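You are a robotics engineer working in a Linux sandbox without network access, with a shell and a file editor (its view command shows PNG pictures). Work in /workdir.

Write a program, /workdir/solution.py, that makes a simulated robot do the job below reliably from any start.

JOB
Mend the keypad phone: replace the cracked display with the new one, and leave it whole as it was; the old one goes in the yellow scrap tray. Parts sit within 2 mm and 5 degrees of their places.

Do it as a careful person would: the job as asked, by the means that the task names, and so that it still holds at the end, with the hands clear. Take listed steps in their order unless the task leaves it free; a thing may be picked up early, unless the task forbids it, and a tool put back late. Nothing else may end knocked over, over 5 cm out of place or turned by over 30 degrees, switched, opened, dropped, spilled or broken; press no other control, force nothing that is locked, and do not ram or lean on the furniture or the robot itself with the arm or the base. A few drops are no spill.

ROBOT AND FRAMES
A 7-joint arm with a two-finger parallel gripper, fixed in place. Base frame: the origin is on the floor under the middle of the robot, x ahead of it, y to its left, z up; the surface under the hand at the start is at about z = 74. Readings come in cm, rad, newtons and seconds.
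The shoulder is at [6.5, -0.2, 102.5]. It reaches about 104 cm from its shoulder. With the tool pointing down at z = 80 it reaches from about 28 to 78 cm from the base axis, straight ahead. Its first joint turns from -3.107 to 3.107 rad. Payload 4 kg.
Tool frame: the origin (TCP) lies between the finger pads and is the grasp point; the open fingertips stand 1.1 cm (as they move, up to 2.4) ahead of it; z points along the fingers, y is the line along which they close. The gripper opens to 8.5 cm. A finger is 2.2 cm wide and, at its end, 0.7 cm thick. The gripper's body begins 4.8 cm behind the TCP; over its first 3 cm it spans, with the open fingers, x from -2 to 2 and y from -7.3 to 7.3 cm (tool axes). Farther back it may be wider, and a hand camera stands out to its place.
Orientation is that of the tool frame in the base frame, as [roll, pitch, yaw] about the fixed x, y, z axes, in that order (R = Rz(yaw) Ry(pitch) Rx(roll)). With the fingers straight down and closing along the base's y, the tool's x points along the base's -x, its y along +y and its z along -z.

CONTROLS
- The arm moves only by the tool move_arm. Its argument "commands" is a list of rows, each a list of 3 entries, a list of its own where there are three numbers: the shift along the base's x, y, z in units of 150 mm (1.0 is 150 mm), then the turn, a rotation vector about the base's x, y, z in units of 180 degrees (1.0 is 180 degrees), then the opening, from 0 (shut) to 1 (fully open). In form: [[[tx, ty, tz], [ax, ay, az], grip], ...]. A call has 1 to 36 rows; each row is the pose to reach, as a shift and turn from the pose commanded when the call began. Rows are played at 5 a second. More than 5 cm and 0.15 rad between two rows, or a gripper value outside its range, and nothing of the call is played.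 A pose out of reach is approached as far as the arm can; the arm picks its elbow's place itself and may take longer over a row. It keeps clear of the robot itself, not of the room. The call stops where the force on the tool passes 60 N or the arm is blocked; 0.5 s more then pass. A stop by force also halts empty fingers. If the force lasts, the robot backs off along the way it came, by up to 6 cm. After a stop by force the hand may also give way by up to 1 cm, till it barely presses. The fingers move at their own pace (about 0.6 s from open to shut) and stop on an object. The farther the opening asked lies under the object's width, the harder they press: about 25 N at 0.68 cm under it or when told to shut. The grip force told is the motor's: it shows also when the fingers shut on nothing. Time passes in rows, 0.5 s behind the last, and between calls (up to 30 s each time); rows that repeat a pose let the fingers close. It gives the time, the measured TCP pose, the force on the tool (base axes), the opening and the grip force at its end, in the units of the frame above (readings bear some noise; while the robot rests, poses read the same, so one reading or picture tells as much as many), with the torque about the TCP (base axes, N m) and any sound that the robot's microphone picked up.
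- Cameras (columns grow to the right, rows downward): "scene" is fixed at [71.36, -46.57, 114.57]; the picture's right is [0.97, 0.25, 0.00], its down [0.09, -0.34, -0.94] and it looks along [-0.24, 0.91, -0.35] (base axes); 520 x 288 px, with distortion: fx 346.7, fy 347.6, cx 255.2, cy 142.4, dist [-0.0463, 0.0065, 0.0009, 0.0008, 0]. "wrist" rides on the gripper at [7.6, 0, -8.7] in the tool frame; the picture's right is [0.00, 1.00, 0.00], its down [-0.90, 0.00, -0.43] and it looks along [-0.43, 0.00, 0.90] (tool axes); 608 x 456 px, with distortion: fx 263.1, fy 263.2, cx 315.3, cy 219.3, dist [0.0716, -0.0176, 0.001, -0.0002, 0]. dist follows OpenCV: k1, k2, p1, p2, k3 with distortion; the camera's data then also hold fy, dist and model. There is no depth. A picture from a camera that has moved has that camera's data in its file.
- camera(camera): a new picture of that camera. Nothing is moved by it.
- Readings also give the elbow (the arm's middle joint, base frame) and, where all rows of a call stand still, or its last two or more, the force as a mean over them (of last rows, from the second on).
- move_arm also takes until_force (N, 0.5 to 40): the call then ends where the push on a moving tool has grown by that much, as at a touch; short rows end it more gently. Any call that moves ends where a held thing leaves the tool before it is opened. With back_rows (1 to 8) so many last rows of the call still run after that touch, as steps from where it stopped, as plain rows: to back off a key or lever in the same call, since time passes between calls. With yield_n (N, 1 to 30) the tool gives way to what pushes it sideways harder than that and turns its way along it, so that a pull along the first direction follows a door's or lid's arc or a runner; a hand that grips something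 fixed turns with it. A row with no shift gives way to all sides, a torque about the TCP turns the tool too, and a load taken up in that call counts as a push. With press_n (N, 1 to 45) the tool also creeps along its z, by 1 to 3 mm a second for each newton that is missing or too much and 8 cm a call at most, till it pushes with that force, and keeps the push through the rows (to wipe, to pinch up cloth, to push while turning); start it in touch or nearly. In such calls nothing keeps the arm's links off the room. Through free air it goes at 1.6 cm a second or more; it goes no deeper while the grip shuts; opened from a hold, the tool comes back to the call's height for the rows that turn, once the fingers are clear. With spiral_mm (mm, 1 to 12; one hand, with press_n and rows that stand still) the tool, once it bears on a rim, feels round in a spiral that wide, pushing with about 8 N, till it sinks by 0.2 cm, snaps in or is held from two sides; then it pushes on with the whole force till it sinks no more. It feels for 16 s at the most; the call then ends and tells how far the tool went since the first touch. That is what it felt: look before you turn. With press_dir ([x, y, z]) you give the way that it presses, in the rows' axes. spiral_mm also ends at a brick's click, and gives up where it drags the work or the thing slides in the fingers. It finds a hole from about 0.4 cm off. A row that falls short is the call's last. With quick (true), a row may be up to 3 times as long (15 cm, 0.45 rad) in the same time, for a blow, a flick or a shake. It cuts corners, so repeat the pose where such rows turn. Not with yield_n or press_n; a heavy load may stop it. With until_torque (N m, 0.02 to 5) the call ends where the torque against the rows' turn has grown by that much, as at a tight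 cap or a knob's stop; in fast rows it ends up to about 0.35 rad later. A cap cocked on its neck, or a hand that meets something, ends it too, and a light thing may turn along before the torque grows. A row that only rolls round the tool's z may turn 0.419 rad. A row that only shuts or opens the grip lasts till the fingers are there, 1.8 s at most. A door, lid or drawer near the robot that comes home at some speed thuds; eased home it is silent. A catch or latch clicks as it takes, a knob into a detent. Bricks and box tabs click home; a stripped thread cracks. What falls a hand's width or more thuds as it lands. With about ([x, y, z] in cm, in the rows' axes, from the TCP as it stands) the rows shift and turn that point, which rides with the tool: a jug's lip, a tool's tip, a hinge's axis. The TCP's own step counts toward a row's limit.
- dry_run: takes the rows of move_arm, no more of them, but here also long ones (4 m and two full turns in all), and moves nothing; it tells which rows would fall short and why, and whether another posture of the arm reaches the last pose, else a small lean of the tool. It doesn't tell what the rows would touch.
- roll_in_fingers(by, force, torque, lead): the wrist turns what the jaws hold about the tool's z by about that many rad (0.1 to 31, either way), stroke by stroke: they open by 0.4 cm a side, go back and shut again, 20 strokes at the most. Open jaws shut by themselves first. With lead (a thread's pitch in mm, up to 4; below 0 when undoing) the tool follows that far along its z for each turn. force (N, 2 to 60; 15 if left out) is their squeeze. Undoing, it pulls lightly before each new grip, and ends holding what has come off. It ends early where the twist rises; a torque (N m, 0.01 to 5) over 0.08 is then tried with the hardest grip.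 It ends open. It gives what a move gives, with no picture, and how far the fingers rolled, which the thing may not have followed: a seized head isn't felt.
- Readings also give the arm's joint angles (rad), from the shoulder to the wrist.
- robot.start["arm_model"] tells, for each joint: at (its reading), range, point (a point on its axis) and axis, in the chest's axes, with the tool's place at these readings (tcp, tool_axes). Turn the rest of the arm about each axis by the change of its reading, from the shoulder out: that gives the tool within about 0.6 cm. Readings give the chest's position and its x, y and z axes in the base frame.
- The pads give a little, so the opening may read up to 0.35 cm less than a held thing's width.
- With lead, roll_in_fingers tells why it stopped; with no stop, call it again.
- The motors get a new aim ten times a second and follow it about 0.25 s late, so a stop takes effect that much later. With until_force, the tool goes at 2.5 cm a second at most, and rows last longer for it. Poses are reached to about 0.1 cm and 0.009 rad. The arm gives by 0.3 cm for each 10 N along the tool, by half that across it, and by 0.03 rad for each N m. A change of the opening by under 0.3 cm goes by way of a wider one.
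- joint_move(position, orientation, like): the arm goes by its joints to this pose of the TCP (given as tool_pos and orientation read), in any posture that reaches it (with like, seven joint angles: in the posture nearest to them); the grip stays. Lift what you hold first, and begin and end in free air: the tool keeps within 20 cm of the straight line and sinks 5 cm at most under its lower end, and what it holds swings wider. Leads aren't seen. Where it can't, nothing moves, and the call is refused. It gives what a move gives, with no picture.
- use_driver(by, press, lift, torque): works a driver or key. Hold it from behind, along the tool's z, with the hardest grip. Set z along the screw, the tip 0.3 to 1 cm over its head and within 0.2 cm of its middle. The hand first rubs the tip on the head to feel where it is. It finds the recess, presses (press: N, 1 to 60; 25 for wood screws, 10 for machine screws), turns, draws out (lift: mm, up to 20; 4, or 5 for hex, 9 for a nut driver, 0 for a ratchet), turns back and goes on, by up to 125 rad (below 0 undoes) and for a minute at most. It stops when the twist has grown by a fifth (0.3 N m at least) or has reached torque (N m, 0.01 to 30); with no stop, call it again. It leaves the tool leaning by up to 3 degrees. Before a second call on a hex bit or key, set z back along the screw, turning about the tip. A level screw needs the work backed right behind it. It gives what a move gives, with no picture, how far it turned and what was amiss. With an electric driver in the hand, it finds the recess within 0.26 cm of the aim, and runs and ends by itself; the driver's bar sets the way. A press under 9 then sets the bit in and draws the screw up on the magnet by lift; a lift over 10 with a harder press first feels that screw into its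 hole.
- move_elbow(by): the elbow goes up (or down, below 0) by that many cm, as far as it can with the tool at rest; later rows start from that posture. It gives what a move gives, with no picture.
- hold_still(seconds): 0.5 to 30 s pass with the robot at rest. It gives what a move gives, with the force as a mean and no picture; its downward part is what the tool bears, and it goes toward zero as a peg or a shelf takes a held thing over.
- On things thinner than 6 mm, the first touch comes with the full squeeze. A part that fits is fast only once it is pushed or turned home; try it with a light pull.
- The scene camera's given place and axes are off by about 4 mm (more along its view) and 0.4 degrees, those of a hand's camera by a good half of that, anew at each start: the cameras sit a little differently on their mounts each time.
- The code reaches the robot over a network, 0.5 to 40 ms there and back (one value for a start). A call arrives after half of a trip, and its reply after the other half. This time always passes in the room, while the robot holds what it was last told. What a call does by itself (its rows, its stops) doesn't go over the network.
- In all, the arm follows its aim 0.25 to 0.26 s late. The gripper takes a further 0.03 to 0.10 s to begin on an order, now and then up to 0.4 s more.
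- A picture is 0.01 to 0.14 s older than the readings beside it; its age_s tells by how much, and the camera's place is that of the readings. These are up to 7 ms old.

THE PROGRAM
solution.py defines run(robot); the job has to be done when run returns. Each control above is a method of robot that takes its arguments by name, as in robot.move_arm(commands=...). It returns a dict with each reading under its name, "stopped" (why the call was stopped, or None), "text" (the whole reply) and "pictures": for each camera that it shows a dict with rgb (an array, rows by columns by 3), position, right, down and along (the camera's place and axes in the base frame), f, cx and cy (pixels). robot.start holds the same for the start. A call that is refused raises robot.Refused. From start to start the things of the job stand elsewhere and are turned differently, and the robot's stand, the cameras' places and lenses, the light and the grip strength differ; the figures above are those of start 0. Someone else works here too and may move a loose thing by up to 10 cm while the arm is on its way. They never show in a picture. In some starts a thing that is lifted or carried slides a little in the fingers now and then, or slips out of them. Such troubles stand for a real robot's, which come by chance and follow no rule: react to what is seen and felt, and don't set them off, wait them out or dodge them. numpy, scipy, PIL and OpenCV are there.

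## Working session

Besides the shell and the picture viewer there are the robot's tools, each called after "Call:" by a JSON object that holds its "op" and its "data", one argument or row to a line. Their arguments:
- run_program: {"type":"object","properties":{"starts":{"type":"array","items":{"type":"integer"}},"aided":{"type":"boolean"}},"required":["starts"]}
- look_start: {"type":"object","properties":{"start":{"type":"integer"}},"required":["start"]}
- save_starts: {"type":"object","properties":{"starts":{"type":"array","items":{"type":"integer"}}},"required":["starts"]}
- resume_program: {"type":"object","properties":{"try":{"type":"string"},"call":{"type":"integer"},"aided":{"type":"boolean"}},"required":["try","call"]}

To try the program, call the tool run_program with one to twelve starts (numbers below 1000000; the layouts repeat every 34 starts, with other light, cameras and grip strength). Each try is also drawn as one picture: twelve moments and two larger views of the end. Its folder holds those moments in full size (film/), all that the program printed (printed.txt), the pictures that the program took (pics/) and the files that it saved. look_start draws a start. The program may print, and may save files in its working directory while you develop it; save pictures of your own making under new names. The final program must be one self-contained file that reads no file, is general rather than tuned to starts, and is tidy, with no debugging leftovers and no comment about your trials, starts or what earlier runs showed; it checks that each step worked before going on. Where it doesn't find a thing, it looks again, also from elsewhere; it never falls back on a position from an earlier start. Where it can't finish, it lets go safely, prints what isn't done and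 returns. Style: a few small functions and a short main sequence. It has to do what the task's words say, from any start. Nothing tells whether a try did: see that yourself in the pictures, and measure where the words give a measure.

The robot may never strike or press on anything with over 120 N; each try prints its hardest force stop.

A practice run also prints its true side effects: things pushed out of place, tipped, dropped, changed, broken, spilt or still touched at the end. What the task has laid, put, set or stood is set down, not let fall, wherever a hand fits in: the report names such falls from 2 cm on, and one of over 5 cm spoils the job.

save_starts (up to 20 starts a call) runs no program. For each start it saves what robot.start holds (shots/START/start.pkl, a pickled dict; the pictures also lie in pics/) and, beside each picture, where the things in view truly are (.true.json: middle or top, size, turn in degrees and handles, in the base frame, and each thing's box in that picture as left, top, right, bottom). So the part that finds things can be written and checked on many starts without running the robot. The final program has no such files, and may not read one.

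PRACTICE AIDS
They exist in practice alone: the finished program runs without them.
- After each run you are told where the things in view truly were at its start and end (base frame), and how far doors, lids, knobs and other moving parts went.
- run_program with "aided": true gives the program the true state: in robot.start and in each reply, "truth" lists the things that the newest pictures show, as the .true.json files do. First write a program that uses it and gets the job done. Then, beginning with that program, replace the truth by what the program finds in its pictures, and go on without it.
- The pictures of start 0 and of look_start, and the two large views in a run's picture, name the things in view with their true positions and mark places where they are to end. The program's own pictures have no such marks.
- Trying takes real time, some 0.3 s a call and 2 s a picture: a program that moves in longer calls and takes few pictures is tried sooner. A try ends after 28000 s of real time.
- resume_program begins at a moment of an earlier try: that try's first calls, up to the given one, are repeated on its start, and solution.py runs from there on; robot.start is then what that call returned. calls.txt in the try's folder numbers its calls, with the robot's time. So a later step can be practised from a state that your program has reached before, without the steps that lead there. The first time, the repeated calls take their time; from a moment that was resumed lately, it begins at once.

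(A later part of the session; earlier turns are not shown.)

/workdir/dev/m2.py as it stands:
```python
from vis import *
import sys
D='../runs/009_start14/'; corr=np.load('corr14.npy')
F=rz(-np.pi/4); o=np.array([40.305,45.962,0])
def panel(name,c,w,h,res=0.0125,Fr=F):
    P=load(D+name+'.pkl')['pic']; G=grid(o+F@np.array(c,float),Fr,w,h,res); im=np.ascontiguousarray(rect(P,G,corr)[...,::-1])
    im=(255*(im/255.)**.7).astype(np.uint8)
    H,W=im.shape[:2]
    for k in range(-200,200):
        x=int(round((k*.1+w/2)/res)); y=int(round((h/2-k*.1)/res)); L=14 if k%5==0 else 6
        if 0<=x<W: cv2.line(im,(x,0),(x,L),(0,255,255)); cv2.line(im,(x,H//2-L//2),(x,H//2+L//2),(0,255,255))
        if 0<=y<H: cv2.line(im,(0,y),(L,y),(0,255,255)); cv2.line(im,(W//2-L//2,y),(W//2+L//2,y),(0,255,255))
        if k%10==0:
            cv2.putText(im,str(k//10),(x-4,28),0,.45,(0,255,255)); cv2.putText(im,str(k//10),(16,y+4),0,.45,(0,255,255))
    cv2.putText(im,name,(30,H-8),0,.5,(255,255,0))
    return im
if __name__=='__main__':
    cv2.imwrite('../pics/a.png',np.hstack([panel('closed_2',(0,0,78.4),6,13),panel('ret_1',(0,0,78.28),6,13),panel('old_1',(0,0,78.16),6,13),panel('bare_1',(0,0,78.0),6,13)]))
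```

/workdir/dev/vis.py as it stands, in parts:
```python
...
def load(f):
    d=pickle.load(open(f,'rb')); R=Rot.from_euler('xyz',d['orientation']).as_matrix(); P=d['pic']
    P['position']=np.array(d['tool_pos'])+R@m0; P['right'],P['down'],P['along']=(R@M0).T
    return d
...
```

View /workdir/pics/a.png

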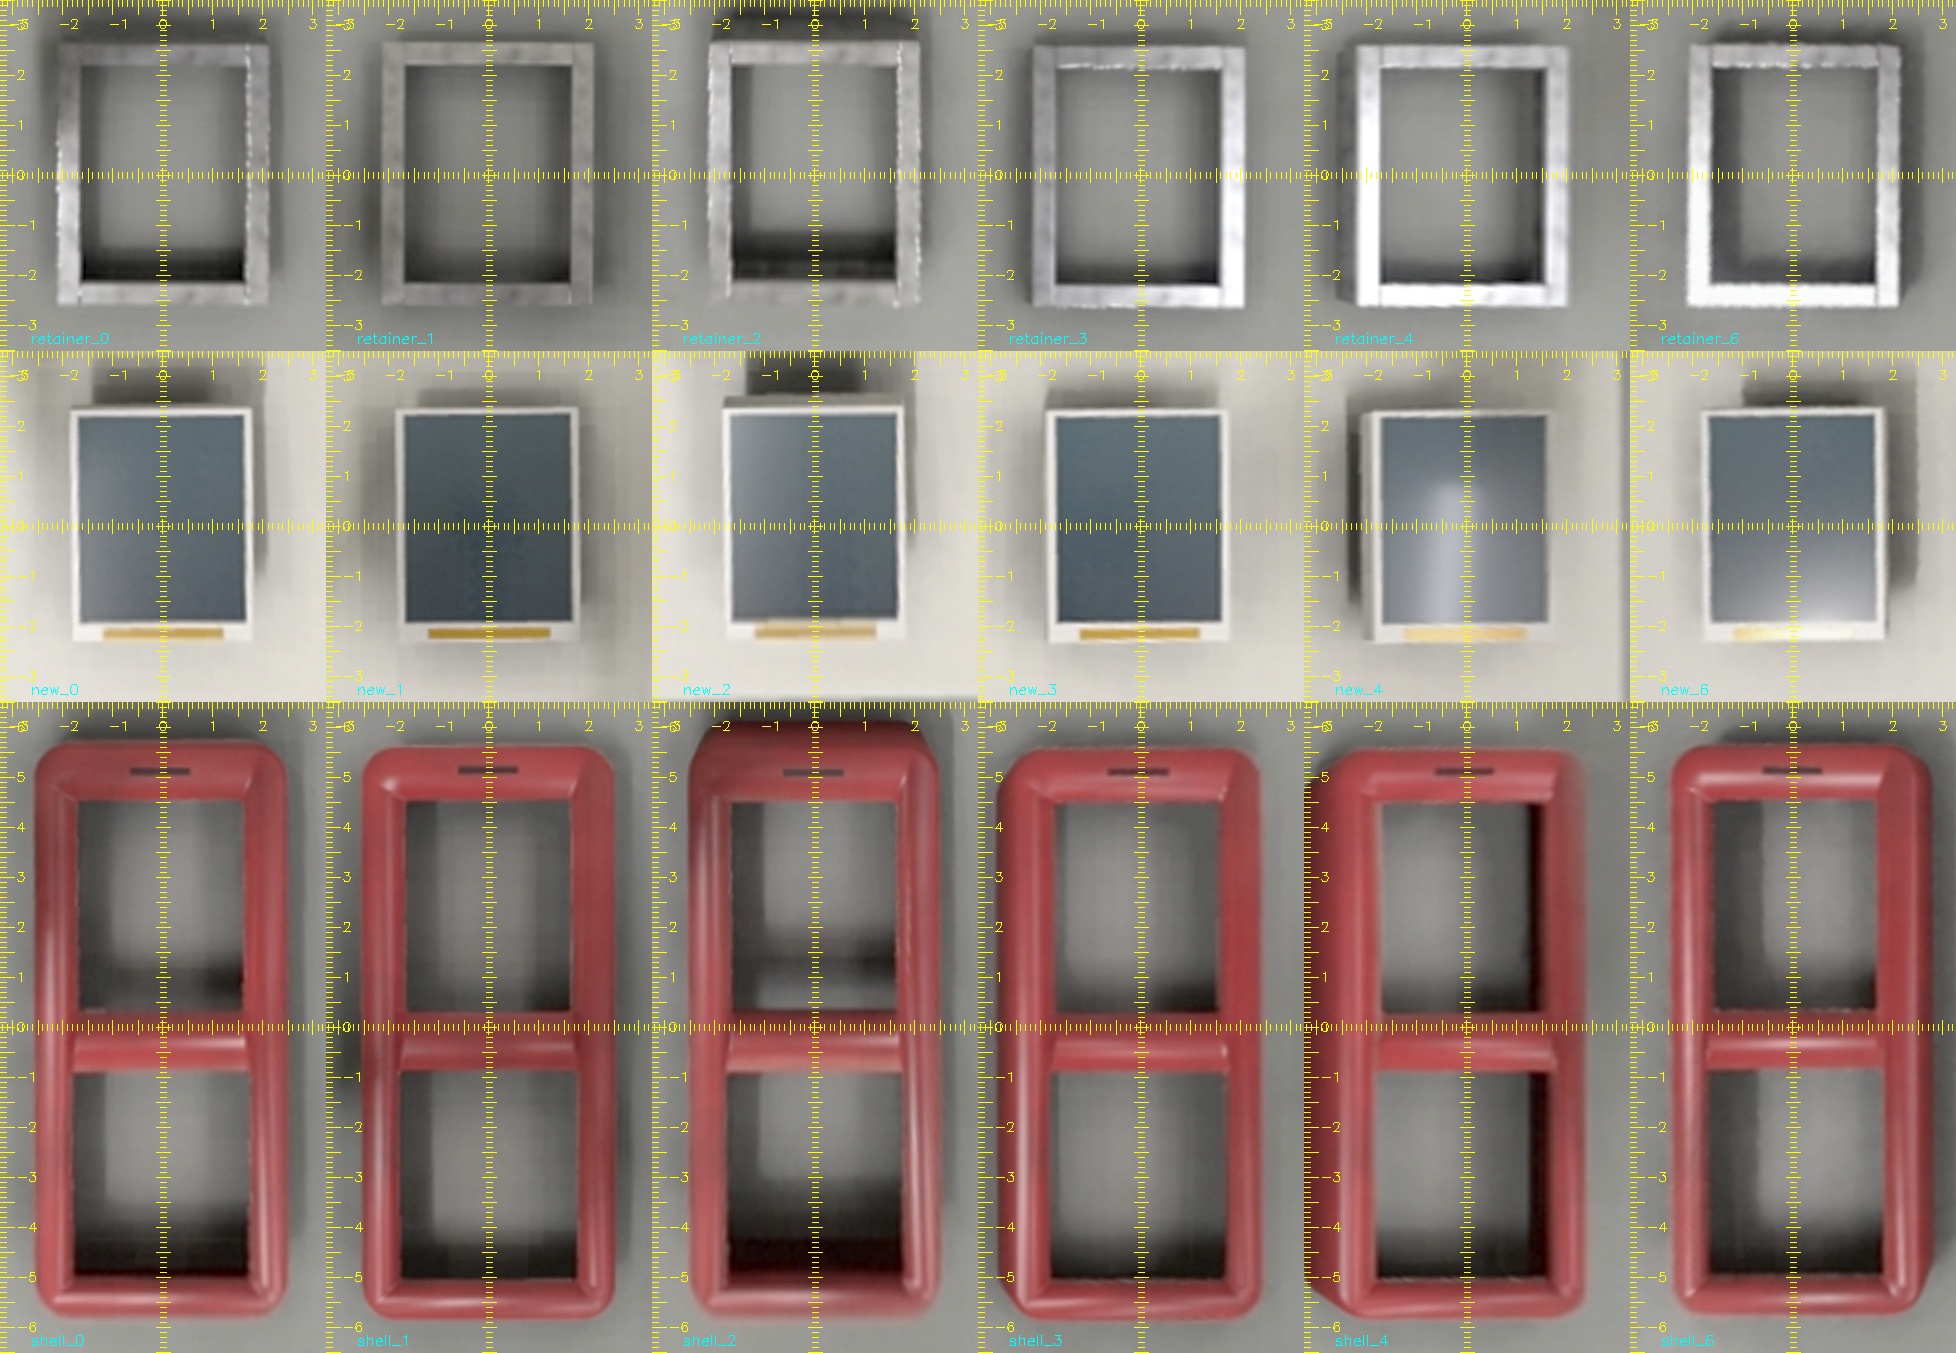

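```bash
cd /workdir/dev; python3 - <<'E'
import pickle,numpy as np
for s in (0,5,11,18,23,28,31):
    d=pickle.load(open(f'../shots/{s}/start.pkl','rb')); P=np.array(d['arm_model']['point'])
    print(s,d['chest position'],P[1],np.linalg.norm(P[3]-P[1]).round(2),np.linalg.norm(P[5]-P[3]).round(2),np.linalg.norm(P[5]-d['arm_model']['tcp']).round(2))
E
cat > m4.py <<'E'
from m2 import *
a=np.hstack([panel('closed_0',(0,0,75.2),14,22,.025),panel('bare_0',(0,0,75.2),14,22,.025),panel('closed_5',(0,0,75.2),14,22,.025)])
cv2.imwrite('../pics/a.png',a)
E
python3 m4.py
```

```text
0 [-0.01, -0.0, 102.47] [ 6.51 -0.17  0.  ] 42.08 31.44 30.95
5 [0.01, -0.01, 102.47] [ 6.41 -0.35  0.  ] 42.08 31.44 30.95
11 [-0.01, 0.01, 102.46] [ 5.62 -0.38  0.  ] 42.08 31.45 30.95
18 [0.02, -0.01, 102.49] [ 5.71 -0.45  0.  ] 42.09 31.44 30.95
23 [0.01, -0.0, 102.49] [6.54 0.04 0.  ] 42.07 31.44 30.95
28 [-0.02, 0.0, 102.46] [ 6.22 -0.49  0.  ] 42.08 31.44 30.95
31 [-0.01, 0.01, 102.48] [ 5.88 -0.52  0.  ] 42.08 31.44 30.95
```

View /workdir/pics/a.png

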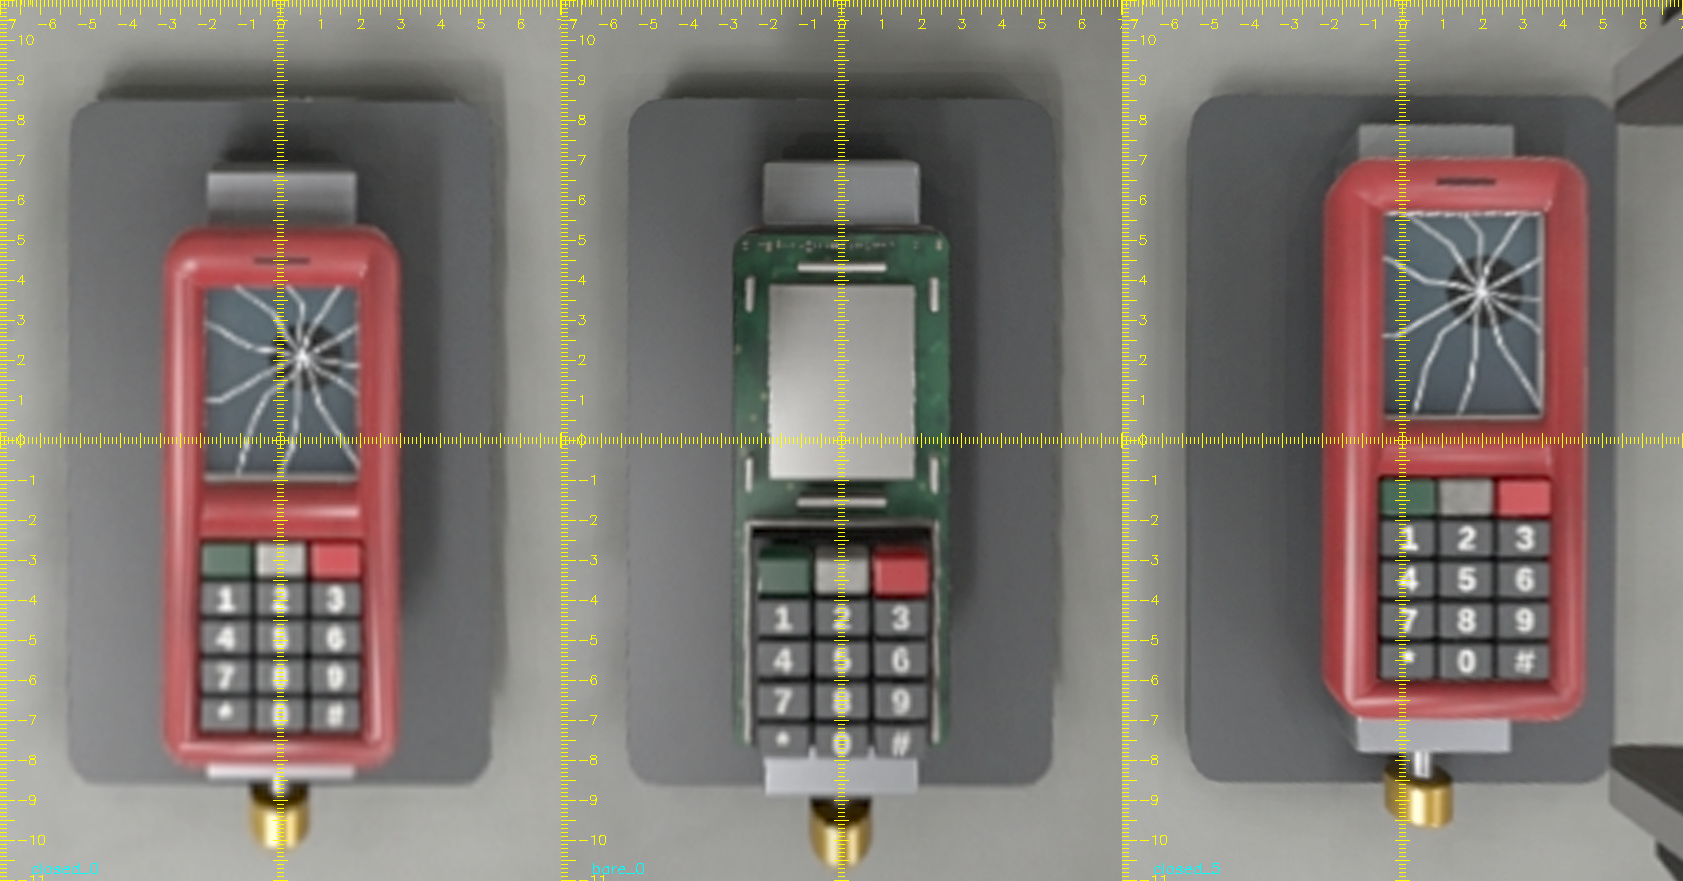

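```bash
cd /workdir/dev; cat > p1_head.py <<'E'
"""Replace the cracked display of the clamped keypad phone.

Lengths are in cm, angles in rad, forces in N; poses are 4 x 4 matrices in the base frame.
A thing's own frame lies in the middle of its underside, with y toward the phone's earpiece.
Things are found by fitting their edges to pictures of the wrist camera.
"""
from dataclasses import dataclass

import cv2
import numpy as np
from numpy.linalg import inv, norm
from scipy.ndimage import gaussian_filter1d
from scipy.optimize import least_squares
from scipy.spatial.transform import Rotation


# ---------------------------------------------------------------- geometry

def pose(xyz=(0, 0, 0), turn=(0, 0, 0)):
    frame = np.eye(4)
    frame[:3, :3] = Rotation.from_rotvec(turn).as_matrix()
    frame[:3, 3] = xyz
    return frame


def apply(frame, points):
    return points @ frame[:3, :3].T + frame[:3, 3]


def turn_of(frame):
    return Rotation.from_matrix(frame[:3, :3]).as_rotvec()


def yaw_of(frame):
    return np.arctan2(frame[1, 0], frame[0, 0])


def level(frame, z=None):
    """The same place and heading without tilt, at height z if that is given."""
    return pose([*frame[:2, 3], frame[2, 3] if z is None else z], [0, 0, yaw_of(frame)])


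def raised(frame, by):
    return pose([0, 0, by]) @ frame


def apart(a, b):
    return norm(a[:2, 3] - b[:2, 3])


E
cat > p2_model.py <<'E'
# ---------------------------------------------------------------- the things

LIGHT, RED, YELLOW, EITHER = range(4)  # what rises across an edge; EITHER: light rises or falls


def outline(half, y0, y1, z, channel, sign, x=0.0, trim=0.25, pitch=0.25):
    """Edge points of a rectangle as rows (x, y, z, nx, ny, channel); sign 1: higher outside."""
    def spread(a, b):
        return np.linspace(a + trim, b - trim, int((b - a - 2 * trim) / pitch) + 1) if b - a > 2 * trim else []
    sides = [(x + s * half, y, z, s * sign, 0, channel) for y in spread(y0, y1) for s in (-1, 1)]
    ends = [(x + u, y, z, 0, s * sign, channel) for u in spread(-half, half) for y, s in ((y0, -1), (y1, 1))]
    return sides + ends


E
cat > p3_vision.py <<'E'
# ---------------------------------------------------------------- vision

class View:
    """A picture with its lens and the tool pose it was taken from."""

    def __init__(self, picture, tool):
        rgb = picture["rgb"].astype(np.float32) / 255
        light = rgb.mean(2)
        self.maps = [light, rgb[..., 0] - rgb[..., 1], rgb[..., 1] - rgb[..., 2], light]
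        self.tool = tool
        self.focal = np.array([picture["f"], picture.get("fy", picture["f"])])
        self.centre = np.array([picture["cx"], picture["cy"]])
        self.dist = picture.get("dist", np.zeros(5))

    def project(self, points, mount):
        """Pixels of base points; far outside the picture for those out of the lens's field."""
        q = apply(inv(self.tool @ mount), points)
        depth = np.maximum(q[..., 2], 1e-3)
        x, y = np.clip(q[..., 0] / depth, -1.5, 1.5), np.clip(q[..., 1] / depth, -1.5, 1.5)
        k1, k2, p1, p2, k3 = self.dist
        r = x * x + y * y
        gain = 1 + r * (k1 + r * (k2 + r * k3))
        bent = np.stack([x * gain + 2 * p1 * x * y + p2 * (r + 2 * x * x),
                         y * gain + 2 * p2 * x * y + p1 * (r + 2 * y * y)], -1)
        return bent * self.focal + self.centre

    def sample(self, channel, pixels):
        return cv2.remap(self.maps[channel], pixels.astype(np.float32), None, cv2.INTER_CUBIC,
                         borderMode=cv2.BORDER_REPLICATE)

    def shows(self, pixels):
        return ((pixels > 3) & (pixels < np.array(self.maps[0].shape[::-1]) - 4)).all(-1)

    def top_down(self, frame, span, step, mount):
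        """Pixels of a square grid that reaches span to each side in the frame's plane."""
        ticks = np.arange(-round(span / step), round(span / step) + 1) * step
        grid = np.stack([*np.meshgrid(ticks, ticks), np.zeros((len(ticks),) * 2)], -1)
        return self.project(apply(frame, grid), mount)


def search(view, mount, edges, frame, span, swing, step):
    """Best (score, pose) for the edges in the frame's plane, within span and swing of it."""
    height = np.median(edges[:, 2])
    radius = norm(edges[:, :2], axis=1).max()
    pixels = view.top_down(frame @ pose([0, 0, height]), span + radius + 2 * step, step, mount)
    slopes = {}
    for channel in set(edges[:, 5].astype(int)):
        image = cv2.GaussianBlur(view.sample(channel, pixels), None, 0.8)
        gy, gx = np.gradient(image)
        weight = view.shows(pixels) / (np.hypot(gx, gy) + 0.025)
        slopes[channel] = gx * weight, gy * weight
    size, middle = 2 * round(span / step) + 1, len(pixels) // 2
    first = middle - size // 2
    best = (-np.inf, frame)
    for yaw in np.linspace(-swing, swing, 2 * int(np.ceil(swing * radius / step / 1.5)) + 1):
        spin = pose(turn=[0, 0, yaw])[:2, :2]
        cells = np.rint(edges[:, :2] @ spin.T / step).astype(int) + first
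        score = np.zeros((size, size), np.float32)
        for (col, row), (nx, ny), channel in zip(cells, (edges[:, 3:5] @ spin.T).tolist(), edges[:, 5]):
            gx, gy = (g[row:row + size, col:col + size] for g in slopes[int(channel)])
            along = nx * gx + ny * gy
            score += np.abs(along) if channel == EITHER else along
        row, col = np.unravel_index(score.argmax(), score.shape)
        if score[row, col] / len(edges) > best[0]:
            shift = [(col - size // 2) * step, (row - size // 2) * step, 0]
            best = (score[row, col] / len(edges), frame @ pose(shift, [0, 0, yaw]))
    return best


def find_edges(view, mount, edges, frame, reach):
    """For each edge point: the pixel of the nearest strong edge, its normal, and whether one is there."""
    here = view.project(apply(frame, edges[:, :3]), mount)
    tangent = np.c_[edges[:, 4], -edges[:, 3], np.zeros(len(edges))]
    tangent = view.project(apply(frame, edges[:, :3] + 0.05 * tangent), mount) - here
    tangent /= norm(tangent, axis=1, keepdims=True) + 1e-9
    normal = np.c_[tangent[:, 1], -tangent[:, 0]]
    offsets = np.arange(-reach - 2, reach + 2.01, 0.25)
    profile = np.zeros((len(edges), len(offsets)))
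    for channel in set(edges[:, 5].astype(int)):
        mine = edges[:, 5] == channel
        for side in (-1, 0, 1):
            pixels = (here + side * tangent)[:, None] + offsets[:, None] * normal[:, None]
            profile[mine] += view.sample(channel, pixels[mine]) / 3
    slope = gaussian_filter1d(profile, 2.4, axis=1, order=1, mode="nearest") * 4
    slope[edges[:, 5] == EITHER] = np.abs(slope[edges[:, 5] == EITHER])
    before, at, after, offsets = slope[:, :-2], slope[:, 1:-1], slope[:, 2:], offsets[1:-1]
    merit = np.where((at > before) & (at >= after) & (at > 0.008) & (abs(offsets) <= reach), at, 0)
    pick = np.arange(len(edges)), (np.sqrt(merit) * np.exp(-(offsets / reach) ** 2)).argmax(1)
    bend = np.minimum(before[pick] + after[pick] - 2 * at[pick], -1e-9)
    shift = offsets[pick[1]] + 0.125 * (before[pick] - after[pick]) / bend
    return here + shift[:, None] * normal, normal, (merit[pick] > 0) & view.shows(here)


def fit(views, mount, edges, frame, slack, mount_slack=(0,) * 6, reaches=(4, 2.5, 1.5)):
    """Refine a pose (and the camera's mount) within the slacks: shifts and turns in own axes.

    Returns the pose, the mount and the share of the edge points that the pictures bear out.
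    """
    slacks = np.array([*slack, *mount_slack], float)
    free = slacks > 0

    def unpack(values):
        change = np.zeros(12)
        change[free] = values * slacks[free]
        return frame @ pose(change[:3], change[3:6]), mount @ pose(change[6:9], change[9:])

    def misses(values):
        thing, camera = unpack(values)
        points = apply(thing, edges[:, :3])
        return np.concatenate([((view.project(points, camera) - pixels) * normal).sum(1)[seen]
                               for view, (pixels, normal, seen) in zip(views, found)])

    def cost(values):
        miss = misses(values) / 0.4
        return np.r_[np.sign(miss) * np.sqrt(np.log1p(miss ** 2)), values]

    values = np.zeros(free.sum())
    for reach in reaches:
        thing, camera = unpack(values)
        found = [find_edges(view, camera, edges, thing, reach) for view in views]
        values = least_squares(cost, values, max_nfev=20).x
    return *unpack(values), np.sum(np.abs(misses(values)) < 0.8) / (len(edges) * len(views))


E
cat > off.py <<'E'
import pickle,sys
for f in ('p1_head.py','p2_model.py','p3_vision.py'): exec(open('/workdir/dev/'+f).read())
np.set_printoptions(precision=3,suppress=True,linewidth=200)
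def toolpose(d):
    T=np.eye(4); T[:3,:3]=Rotation.from_euler('xyz',d['orientation']).as_matrix(); T[:3,3]=d['tool_pos']; return T
def lv(f):
    d=pickle.load(open(f,'rb')); v=View(d['pic'],toolpose(d)); v.truth={t['name']:t for t in d.get('truth') or []}; v.rgb=d['pic']['rgb']; v.gap=d['gap']; v.name=f.split('/')[-1][:-4]; return v
M0=np.eye(4); M0[:3,:3]=Rotation.from_matrix(np.array([[0,1,0],[-.9029,0,-.43],[-.43,0,.9029]]).T).as_matrix(); M0[:3,3]=[7.56,0,-8.75]
def draw(v,mount,edges,T,z=3,pad=25):
    uv=v.project(apply(T,edges[:,:3]),mount); lo=np.maximum(uv.min(0)-pad,0).astype(int); hi=np.minimum(uv.max(0)+pad,[608,456]).astype(int)
    im=cv2.resize(np.ascontiguousarray(v.rgb[lo[1]:hi[1],lo[0]:hi[0],::-1]),None,fx=z,fy=z,interpolation=cv2.INTER_CUBIC)
    for p in (uv-lo+.5)*z-.5: cv2.circle(im,(int(round(p[0])),int(round(p[1]))),1,(0,255,0),-1)
    cv2.putText(im,v.name,(4,14),0,.5,(0,255,255))
    return im
def sheet(ims,n,out='/workdir/pics/a.png'):
    h=max(i.shape[0] for i in ims); w=max(i.shape[1] for i in ims)
    S=np.zeros((h*((len(ims)+n-1)//n),w*n,3),np.uint8)
    for k,i in enumerate(ims): S[h*(k//n):h*(k//n)+i.shape[0],w*(k%n):w*(k%n)+i.shape[1]]=i
    cv2.imwrite(out,S)
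E
cat > m5.py <<'E'
from off import *
D='../runs/009_start14/'; c=np.load('corr14.npy'); M=M0@pose(c[:3],c[3:])
PH=pose([40.305,45.962,74],[0,0,-np.pi/4])
def metro(tag,views,T,half,y0,y1,z,ch,sign,x=0,trim=.25):
    E=np.array(outline(half,y0,y1,z,ch,sign,x=x,trim=trim,pitch=.15)); out=[]
    for name,sel in (('-x',E[:,3]*sign<0),('+x',E[:,3]*sign>0),('-y',E[:,4]*sign<0),('+y',E[:,4]*sign>0)):
        e=E[sel]
        if not len(e): continue
        sl=[1,0,1,0,0,0] if name[1]=='x' else [0,1,1,0,0,0]
        T2,_,q=fit(views,M,e,T,sl,reaches=(2.5,2,1.5)); d=(inv(T)@T2)[:3,3]; k=0 if name[1]=='x' else 1
        out.append(f'{name} {e[0,k]+d[k]:.3f} z {z+d[2]:.2f} q {q:.2f}')
    print(tag,' | '.join(out))
V=lambda t,n=7:[lv(D+f'{t}_{i}.pkl') for i in range(n)]
cl=V('closed',10); ret=V('ret'); old=V('old'); bare=V('bare')
metro('shell disp win',cl,PH,1.66,.42,4.65,4.38,RED,1)
metro('shell key win',cl,PH,1.77,-4.92,-.75,4.38,RED,1)
metro('shell outer',cl[:2],PH,2.5,-5.7,5.7,4.0,RED,-1,trim=.8)
metro('ret inner',ret,PH,1.65,.22,4.62,4.28,EITHER,1)
metro('ret outer',ret,PH,2.1,-.2,5.03,4.28,EITHER,1)
metro('glass',old,PH,1.65,.47,4.6,4.15,LIGHT,1)
metro('disp outer',old,PH,1.8,.1,4.72,4.15,LIGHT,-1)
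metro('gold',old,PH,1.2,.15,.35,4.15,YELLOW,-1)
metro('shield',bare,PH,1.5,.4,4.45,3.83,LIGHT,-1)
metro('pcb',bare,PH,2.25,-5.4,5.4,3.6,YELLOW,-1,trim=.5)
metro('plate',bare+cl,PH,5.2,-8.5,8.5,1.4,LIGHT,1,trim=1)
metro('jaw',bare+cl,PH,1.65,5.5,6.9,2.9,LIGHT,-1)
metro('jaw2',bare+cl,PH,1.65,-6.9,-5.5,2.9,LIGHT,-1)
metro('redkey',bare+old,PH,.53,-1.55,-.83,4.5,RED,-1,x=1.17,trim=.15)
for y in (-1.2,-2.04,-2.86,-3.68,-4.5): metro('key',bare+cl,PH,.53,y-.36,y+.36,4.5,LIGHT,-1,trim=.12)
metro('key',bare+cl,PH,.53,-2.86-.36,-2.86+.36,4.5,LIGHT,-1,trim=.12,x=1.17)
E
time python3 m5.py
```

```text
shell disp win -x -1.683 z 4.36 q 1.00 | +x 1.664 z 4.36 q 1.00 | -y 0.408 z 4.41 q 0.98 | +y 4.685 z 4.37 q 1.00
shell key win -x -1.816 z 4.36 q 0.99 | +x 1.762 z 4.38 q 0.83 | -y -4.961 z 4.45 q 0.88 | +y -0.734 z 4.42 q 0.81
shell outer -x -2.528 z 4.55 q 1.00 | +x 2.564 z 4.11 q 1.00 | -y -5.807 z 4.22 q 1.00 | +y 5.704 z 4.00 q 0.33
ret inner -x -1.695 z 4.20 q 0.70 | +x 1.668 z 4.14 q 0.82 | -y 0.202 z 4.21 q 0.93 | +y 4.623 z 4.21 q 0.95
ret outer -x -2.126 z 4.20 q 1.00 | +x 2.119 z 4.21 q 1.00 | -y -0.205 z 4.21 q 1.00 | +y 5.066 z 4.25 q 0.97
glass -x -1.676 z 4.13 q 1.00 | +x 1.663 z 4.11 q 0.93 | -y 0.461 z 4.10 q 1.00 | +y 4.615 z 4.13 q 1.00
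disp outer -x -1.839 z 4.12 q 0.88 | +x 1.825 z 4.12 q 0.92 | -y 0.066 z 4.10 q 0.86 | +y 4.751 z 4.12 q 0.95
gold -y 0.138 z 4.17 q 1.00 | +y 0.338 z 4.10 q 1.00
shield -x -1.541 z 3.81 q 1.00 | +x 1.510 z 3.81 q 1.00 | -y 0.401 z 3.80 q 1.00 | +y 4.479 z 3.82 q 1.00
pcb -x -2.331 z 3.53 q 0.90 | +x 2.275 z 3.55 q 0.76 | -y -5.398 z 3.80 q 0.58 | +y 5.516 z 3.54 q 0.96
plate -x -5.380 z 1.16 q 0.73 | +x 5.304 z 1.27 q 0.48 | -y -8.544 z 1.30 q 0.75 | +y 8.580 z 1.28 q 0.57
jaw -x -1.728 z 3.07 q 0.73 | +x 1.710 z 3.07 q 0.78 | -y 5.488 z 2.77 q 0.32 | +y 6.984 z 3.16 q 0.86
jaw2 -x -1.734 z 3.01 q 0.53 | +x 1.649 z 3.08 q 0.56 | -y -6.982 z 3.07 q 0.91 | +y -5.436 z 3.02 q 0.33
redkey -x 0.611 z 4.45 q 0.95 | +x 1.695 z 4.46 q 0.86 | -y -1.566 z 4.49 q 1.00 | +y -0.823 z 4.50 q 0.86
key -x -0.534 z 4.45 q 1.00 | +x 0.488 z 4.48 q 1.00 | -y -1.526 z 4.46 q 1.00 | +y -0.862 z 4.48 q 0.98
key -x -0.533 z 4.46 q 1.00 | +x 0.488 z 4.47 q 1.00 | -y -2.368 z 4.44 q 0.83 | +y -1.685 z 4.52 q 0.81
key -x -0.535 z 4.46 q 1.00 | +x 0.485 z 4.47 q 1.00 | -y -3.207 z 4.43 q 0.91 | +y -2.531 z 4.50 q 0.83
key -x -0.537 z 4.46 q 0.99 | +x 0.483 z 4.47 q 1.00 | -y -4.045 z 4.43 q 0.89 | +y -3.358 z 4.51 q 0.86
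key -x -0.539 z 4.46 q 0.93 | +x 0.475 z 4.47 q 0.91 | -y -4.889 z 4.41 q 0.65 | +y -4.185 z 4.52 q 0.84
key -x 0.646 z 4.46 q 0.96 | +x 1.661 z 4.47 q 0.94 | -y -3.213 z 4.43 q 0.86 | +y -2.526 z 4.51 q 0.79
real	0m4.462s
user	0m4.394s
sys	0m0.165s
```

```bash
cd /workdir/dev; cat >> p2_model.py <<'E'
@dataclass
class Part:
    name: str
    edges: np.ndarray
    width: float  # across which it is gripped
    height: float
    seat: tuple  # its place in the phone's frame
    tips: float  # height of the gripping fingertips over its underside
    rails: float = 0.0  # finger gap at which the tips press its clips home; 0: no clips
    at: np.ndarray = None  # where it was last seen


SHELL = np.array(outline(1.673, 0.40, 4.675, 1.08, RED, 1) + outline(1.785, -4.96, -0.745, 1.1, RED, 1)
                 + outline(0.6, 5.17, 5.31, 1.1, RED, 1, trim=0.1, pitch=0.15))
SHELL_OUTSIDE = np.array(outline(2.5, -5.7, 5.7, 0.8, RED, -1, trim=0.6, pitch=0.6))
RETAINER = np.array(outline(2.12, -2.63, 2.63, 0.63, EITHER, 1) + outline(1.68, -2.21, 2.21, 0.62, EITHER, 1))
DISPLAY = np.array(outline(1.67, -1.95, 2.205, 0.3, LIGHT, 1, pitch=0.2)
                   + outline(1.2, -2.27, -2.07, 0.31, YELLOW, -1, pitch=0.2))
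KEYS = [point for x in (-1.175, 0, 1.175) for y in -1.2 - 0.835 * np.arange(5)
        for point in outline(0.51, y - 0.335, y + 0.335, 4.47, LIGHT, -1, x, trim=0.2)]
JAW = [point for point in outline(1.72, 5.5, 6.97, 3.1, LIGHT, -1) if point[1] > 5.5]
CLAMP = np.array(KEYS + JAW + outline(5.33, -8.55, 8.55, 1.27, LIGHT, 1, trim=1, pitch=0.8))
CLOSED_PHONE = np.vstack([CLAMP, SHELL + [0, 0, 3.3, 0, 0, 0]])
TRAY = np.array(outline(6.5, -5.5, 5.5, 2.2, YELLOW, -1, trim=1, pitch=0.6))


E
cat > m6.py <<'E'
from off import *
import json,time
def camera_pose(p):
    T=np.eye(4); T[:3,:3]=np.c_[p['right'],p['down'],p['along']]; T[:3,3]=p['position']; return T
for s in range(34):
    d=pickle.load(open(f'../shots/{s}/start.pkl','rb')); p=d['pictures']['scene']
    T={t['name']:t for t in json.load(open(f'../shots/{s}/pics/000_scene.true.json'))['things']}
    t0=time.time()
    sc,F=search(View(p,camera_pose(p)),np.eye(4),SHELL_OUTSIDE,pose([6,0,77.3]),80,np.pi/2,0.6)
    print(s,round(sc,2),(F[:2,3]-T['red front shell']['centre'][:2]).round(1),round(np.degrees(yaw_of(F))),end=' | ')
print(time.time()-t0)
D='../runs/009_start14/'; c=np.load('corr14.npy'); M=M0@pose(c[:3],c[3:])
PH=pose([40.305,45.962,74],[0,0,-np.pi/4])
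def dv(A,B): X=inv(A)@B; return np.r_[X[:3,3],np.degrees(turn_of(X))]
cl=[lv(D+f'closed_{i}.pkl') for i in range(10)]
v=lv(D+'first.pkl'); t0=time.time(); sc,F=search(v,M0,CLOSED_PHONE,PH@pose([2,1,0],[0,0,1]),6,np.pi,.15); print(sc,dv(PH,F),time.time()-t0)
sc,F=search(v,M0,SHELL,PH@pose([2,1,3.3],[0,0,1]),6,np.pi,.15); print(sc,dv(PH,F),time.time()-t0)
for sel in ([0,1,5,9],[0,1,4,5,8,9],range(10)):
    vs=[cl[i] for i in sel]
    P,Mn,q=fit(vs,M0,SHELL+[0,0,3.3,0,0,0],PH@pose([.2,.1,0]),[1,1,0,0,0,.1],[.4,.4,.4,.01,.01,.01],reaches=(10,6,3))
    P,Mn,q=fit(vs,Mn,CLOSED_PHONE,P,[1,1,0,0,0,.1],[.4,.4,.4,.01,.01,.01],reaches=(2,1.5))
    print(q,dv(PH,P),dv(M,Mn))
M=Mn
for t in ('ret','old','bare'):
    for i in range(3):
        v=lv(D+f'{t}_{i}.pkl'); P,_,q=fit([v],M,CLAMP,PH@pose([.05,.05,0]),[1,1,0,0,0,.1]); print(t,i,round(q,2),dv(PH,P))
for t,E,seat in(('sh',SHELL,[0,0,3.3]),('rt',RETAINER,[0,2.4,3.59]),('od',DISPLAY,[0,2.4,3.82])):
    for k in('open','grip','up','over'):
        v=lv(D+f'{t}_{k}.pkl')
        G=PH@pose(seat) if k in('open','grip') else v.tool@H
        P,_,q=fit([v],M,E,G,[1,1,1,.2,.01,.02]); 
        if k=='grip': H=inv(v.tool)@G
        print(t,k,round(q,2),dv(G,P))
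E
python3 m6.py
```

```text
0 0.62 [ 0.6 -2.2] -49 | 1 0.5 [ 1.7 -1.3] -49 | 2 0.48 [-0.7  0.4] -49 | 3 0.55 [39.6  3.3] 90 | 4 0.45 [-1.2  0.4] -49 | 5 0.59 [ 0.4 -1.6] -49 | 6 0.45 [ 0.4 -1.6] -57 | 7 0.52 [36.4 -2.2] 90 | 8 0.62 [ 1.7 -2.5] -49 | 9 0.54 [ 1.2 -1.5] -49 | 10 0.55 [-2.5  0.8] -41 | 11 0.5 [25.2 10.5] 90 | 12 0.51 [37.2  3.4] 82 | 13 0.58 [35.2  5. ] 90 | 14 0.49 [ 0.5 -2.2] -49 | 15 0.54 [ 0.9 -0.3] -49 | 16 0.56 [ 1.  -1.3] -49 | 17 0.5 [-1.3  1.6] -41 | 18 0.5 [30.5  4.7] -90 | 19 0.52 [41.8 10. ] -82 | 20 0.57 [23.2  8.6] -90 | 21 0.5 [0.4 1.8] -57 | 22 0.47 [-0.2  0.4] -49 | 23 0.54 [ 1.3 -2.1] -49 | 24 0.5 [ 1.  -2.1] -49 | 25 0.59 [ 2.1 -3.3] -49 | 26 0.51 [ 1.1 -2.8] -57 | 27 0.48 [ 1.7 -3.2] -49 | 28 0.49 [-0.6 -0.4] -49 | 29 0.58 [ 2.7 -3.3] -49 | 30 0.57 [-2.   2.1] -41 | 31 0.42 [ 31.2 -74. ] 49 | 32 0.57 [36.   6.9] 82 | 33 0.43 [ 1.1 -2.9] -57 | 0.07299280166625977
0.5074793 [ 0.189 -0.155  0.     0.     0.    -0.465] 1.0084662437438965
0.6896656 [ 0.189 -0.155  3.3    0.     0.    -0.304] 1.203545093536377
0.8539325842696629 [-0.023  0.003  0.     0.     0.    -0.142] [ 0.039  0.042  0.014  0.111 -0.129 -0.077]
0.8525280898876404 [-0.021  0.006  0.     0.     0.    -0.041] [ 0.022  0.031  0.013  0.07  -0.09  -0.163]
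0.8426966292134831 [-0.015  0.009  0.     0.     0.    -0.006] [ 0.014  0.006  0.018 -0.006 -0.047 -0.156]
ret 0 0.7 [-0.013  0.004  0.     0.     0.    -0.084]
ret 1 0.89 [ 0.013 -0.014  0.     0.     0.     0.025]
ret 2 0.78 [-0.023 -0.015  0.     0.     0.    -0.035]
old 0 0.76 [-0.005 -0.049  0.     0.     0.    -0.021]
old 1 0.91 [ 0.012 -0.028  0.     0.     0.     0.027]
old 2 0.78 [-0.042 -0.034  0.     0.     0.    -0.089]
bare 0 0.73 [-0.02  -0.007  0.     0.     0.     0.036]
bare 1 0.91 [-0.011  0.     0.     0.     0.     0.072]
bare 2 0.76 [-0.015 -0.038  0.     0.     0.     0.044]
sh open 0.97 [ 0.004 -0.054  0.048 -0.289 -0.114 -0.077]
sh grip 0.97 [ 0.    -0.056  0.051 -0.321  0.186 -0.082]
sh up 0.92 [ 0.005 -0.03   0.064  0.139 -0.326 -0.038]
sh over 1.0 [ 0.006 -0.04   0.043 -0.025 -0.122 -0.057]
rt open 0.97 [-0.007 -0.029  0.029 -0.252 -0.135 -0.056]
rt grip 0.89 [-0.008 -0.026  0.014 -0.773 -0.28  -0.001]
rt up 0.86 [-0.005 -0.064 -0.012  0.12  -0.008  0.153]
rt over 0.84 [-0.01  -0.044  0.006  0.184 -0.052  0.25 ]
od open 1.0 [ 0.     0.002  0.096  0.229  0.165 -0.037]
od grip 0.98 [-0.037  0.029  0.098 -0.03   0.068  0.081]
od up 0.98 [-0.038  0.03   0.099  0.002  0.102  0.054]
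od over 0.98 [-0.038  0.031  0.1    0.073  0.036  0.088]
```

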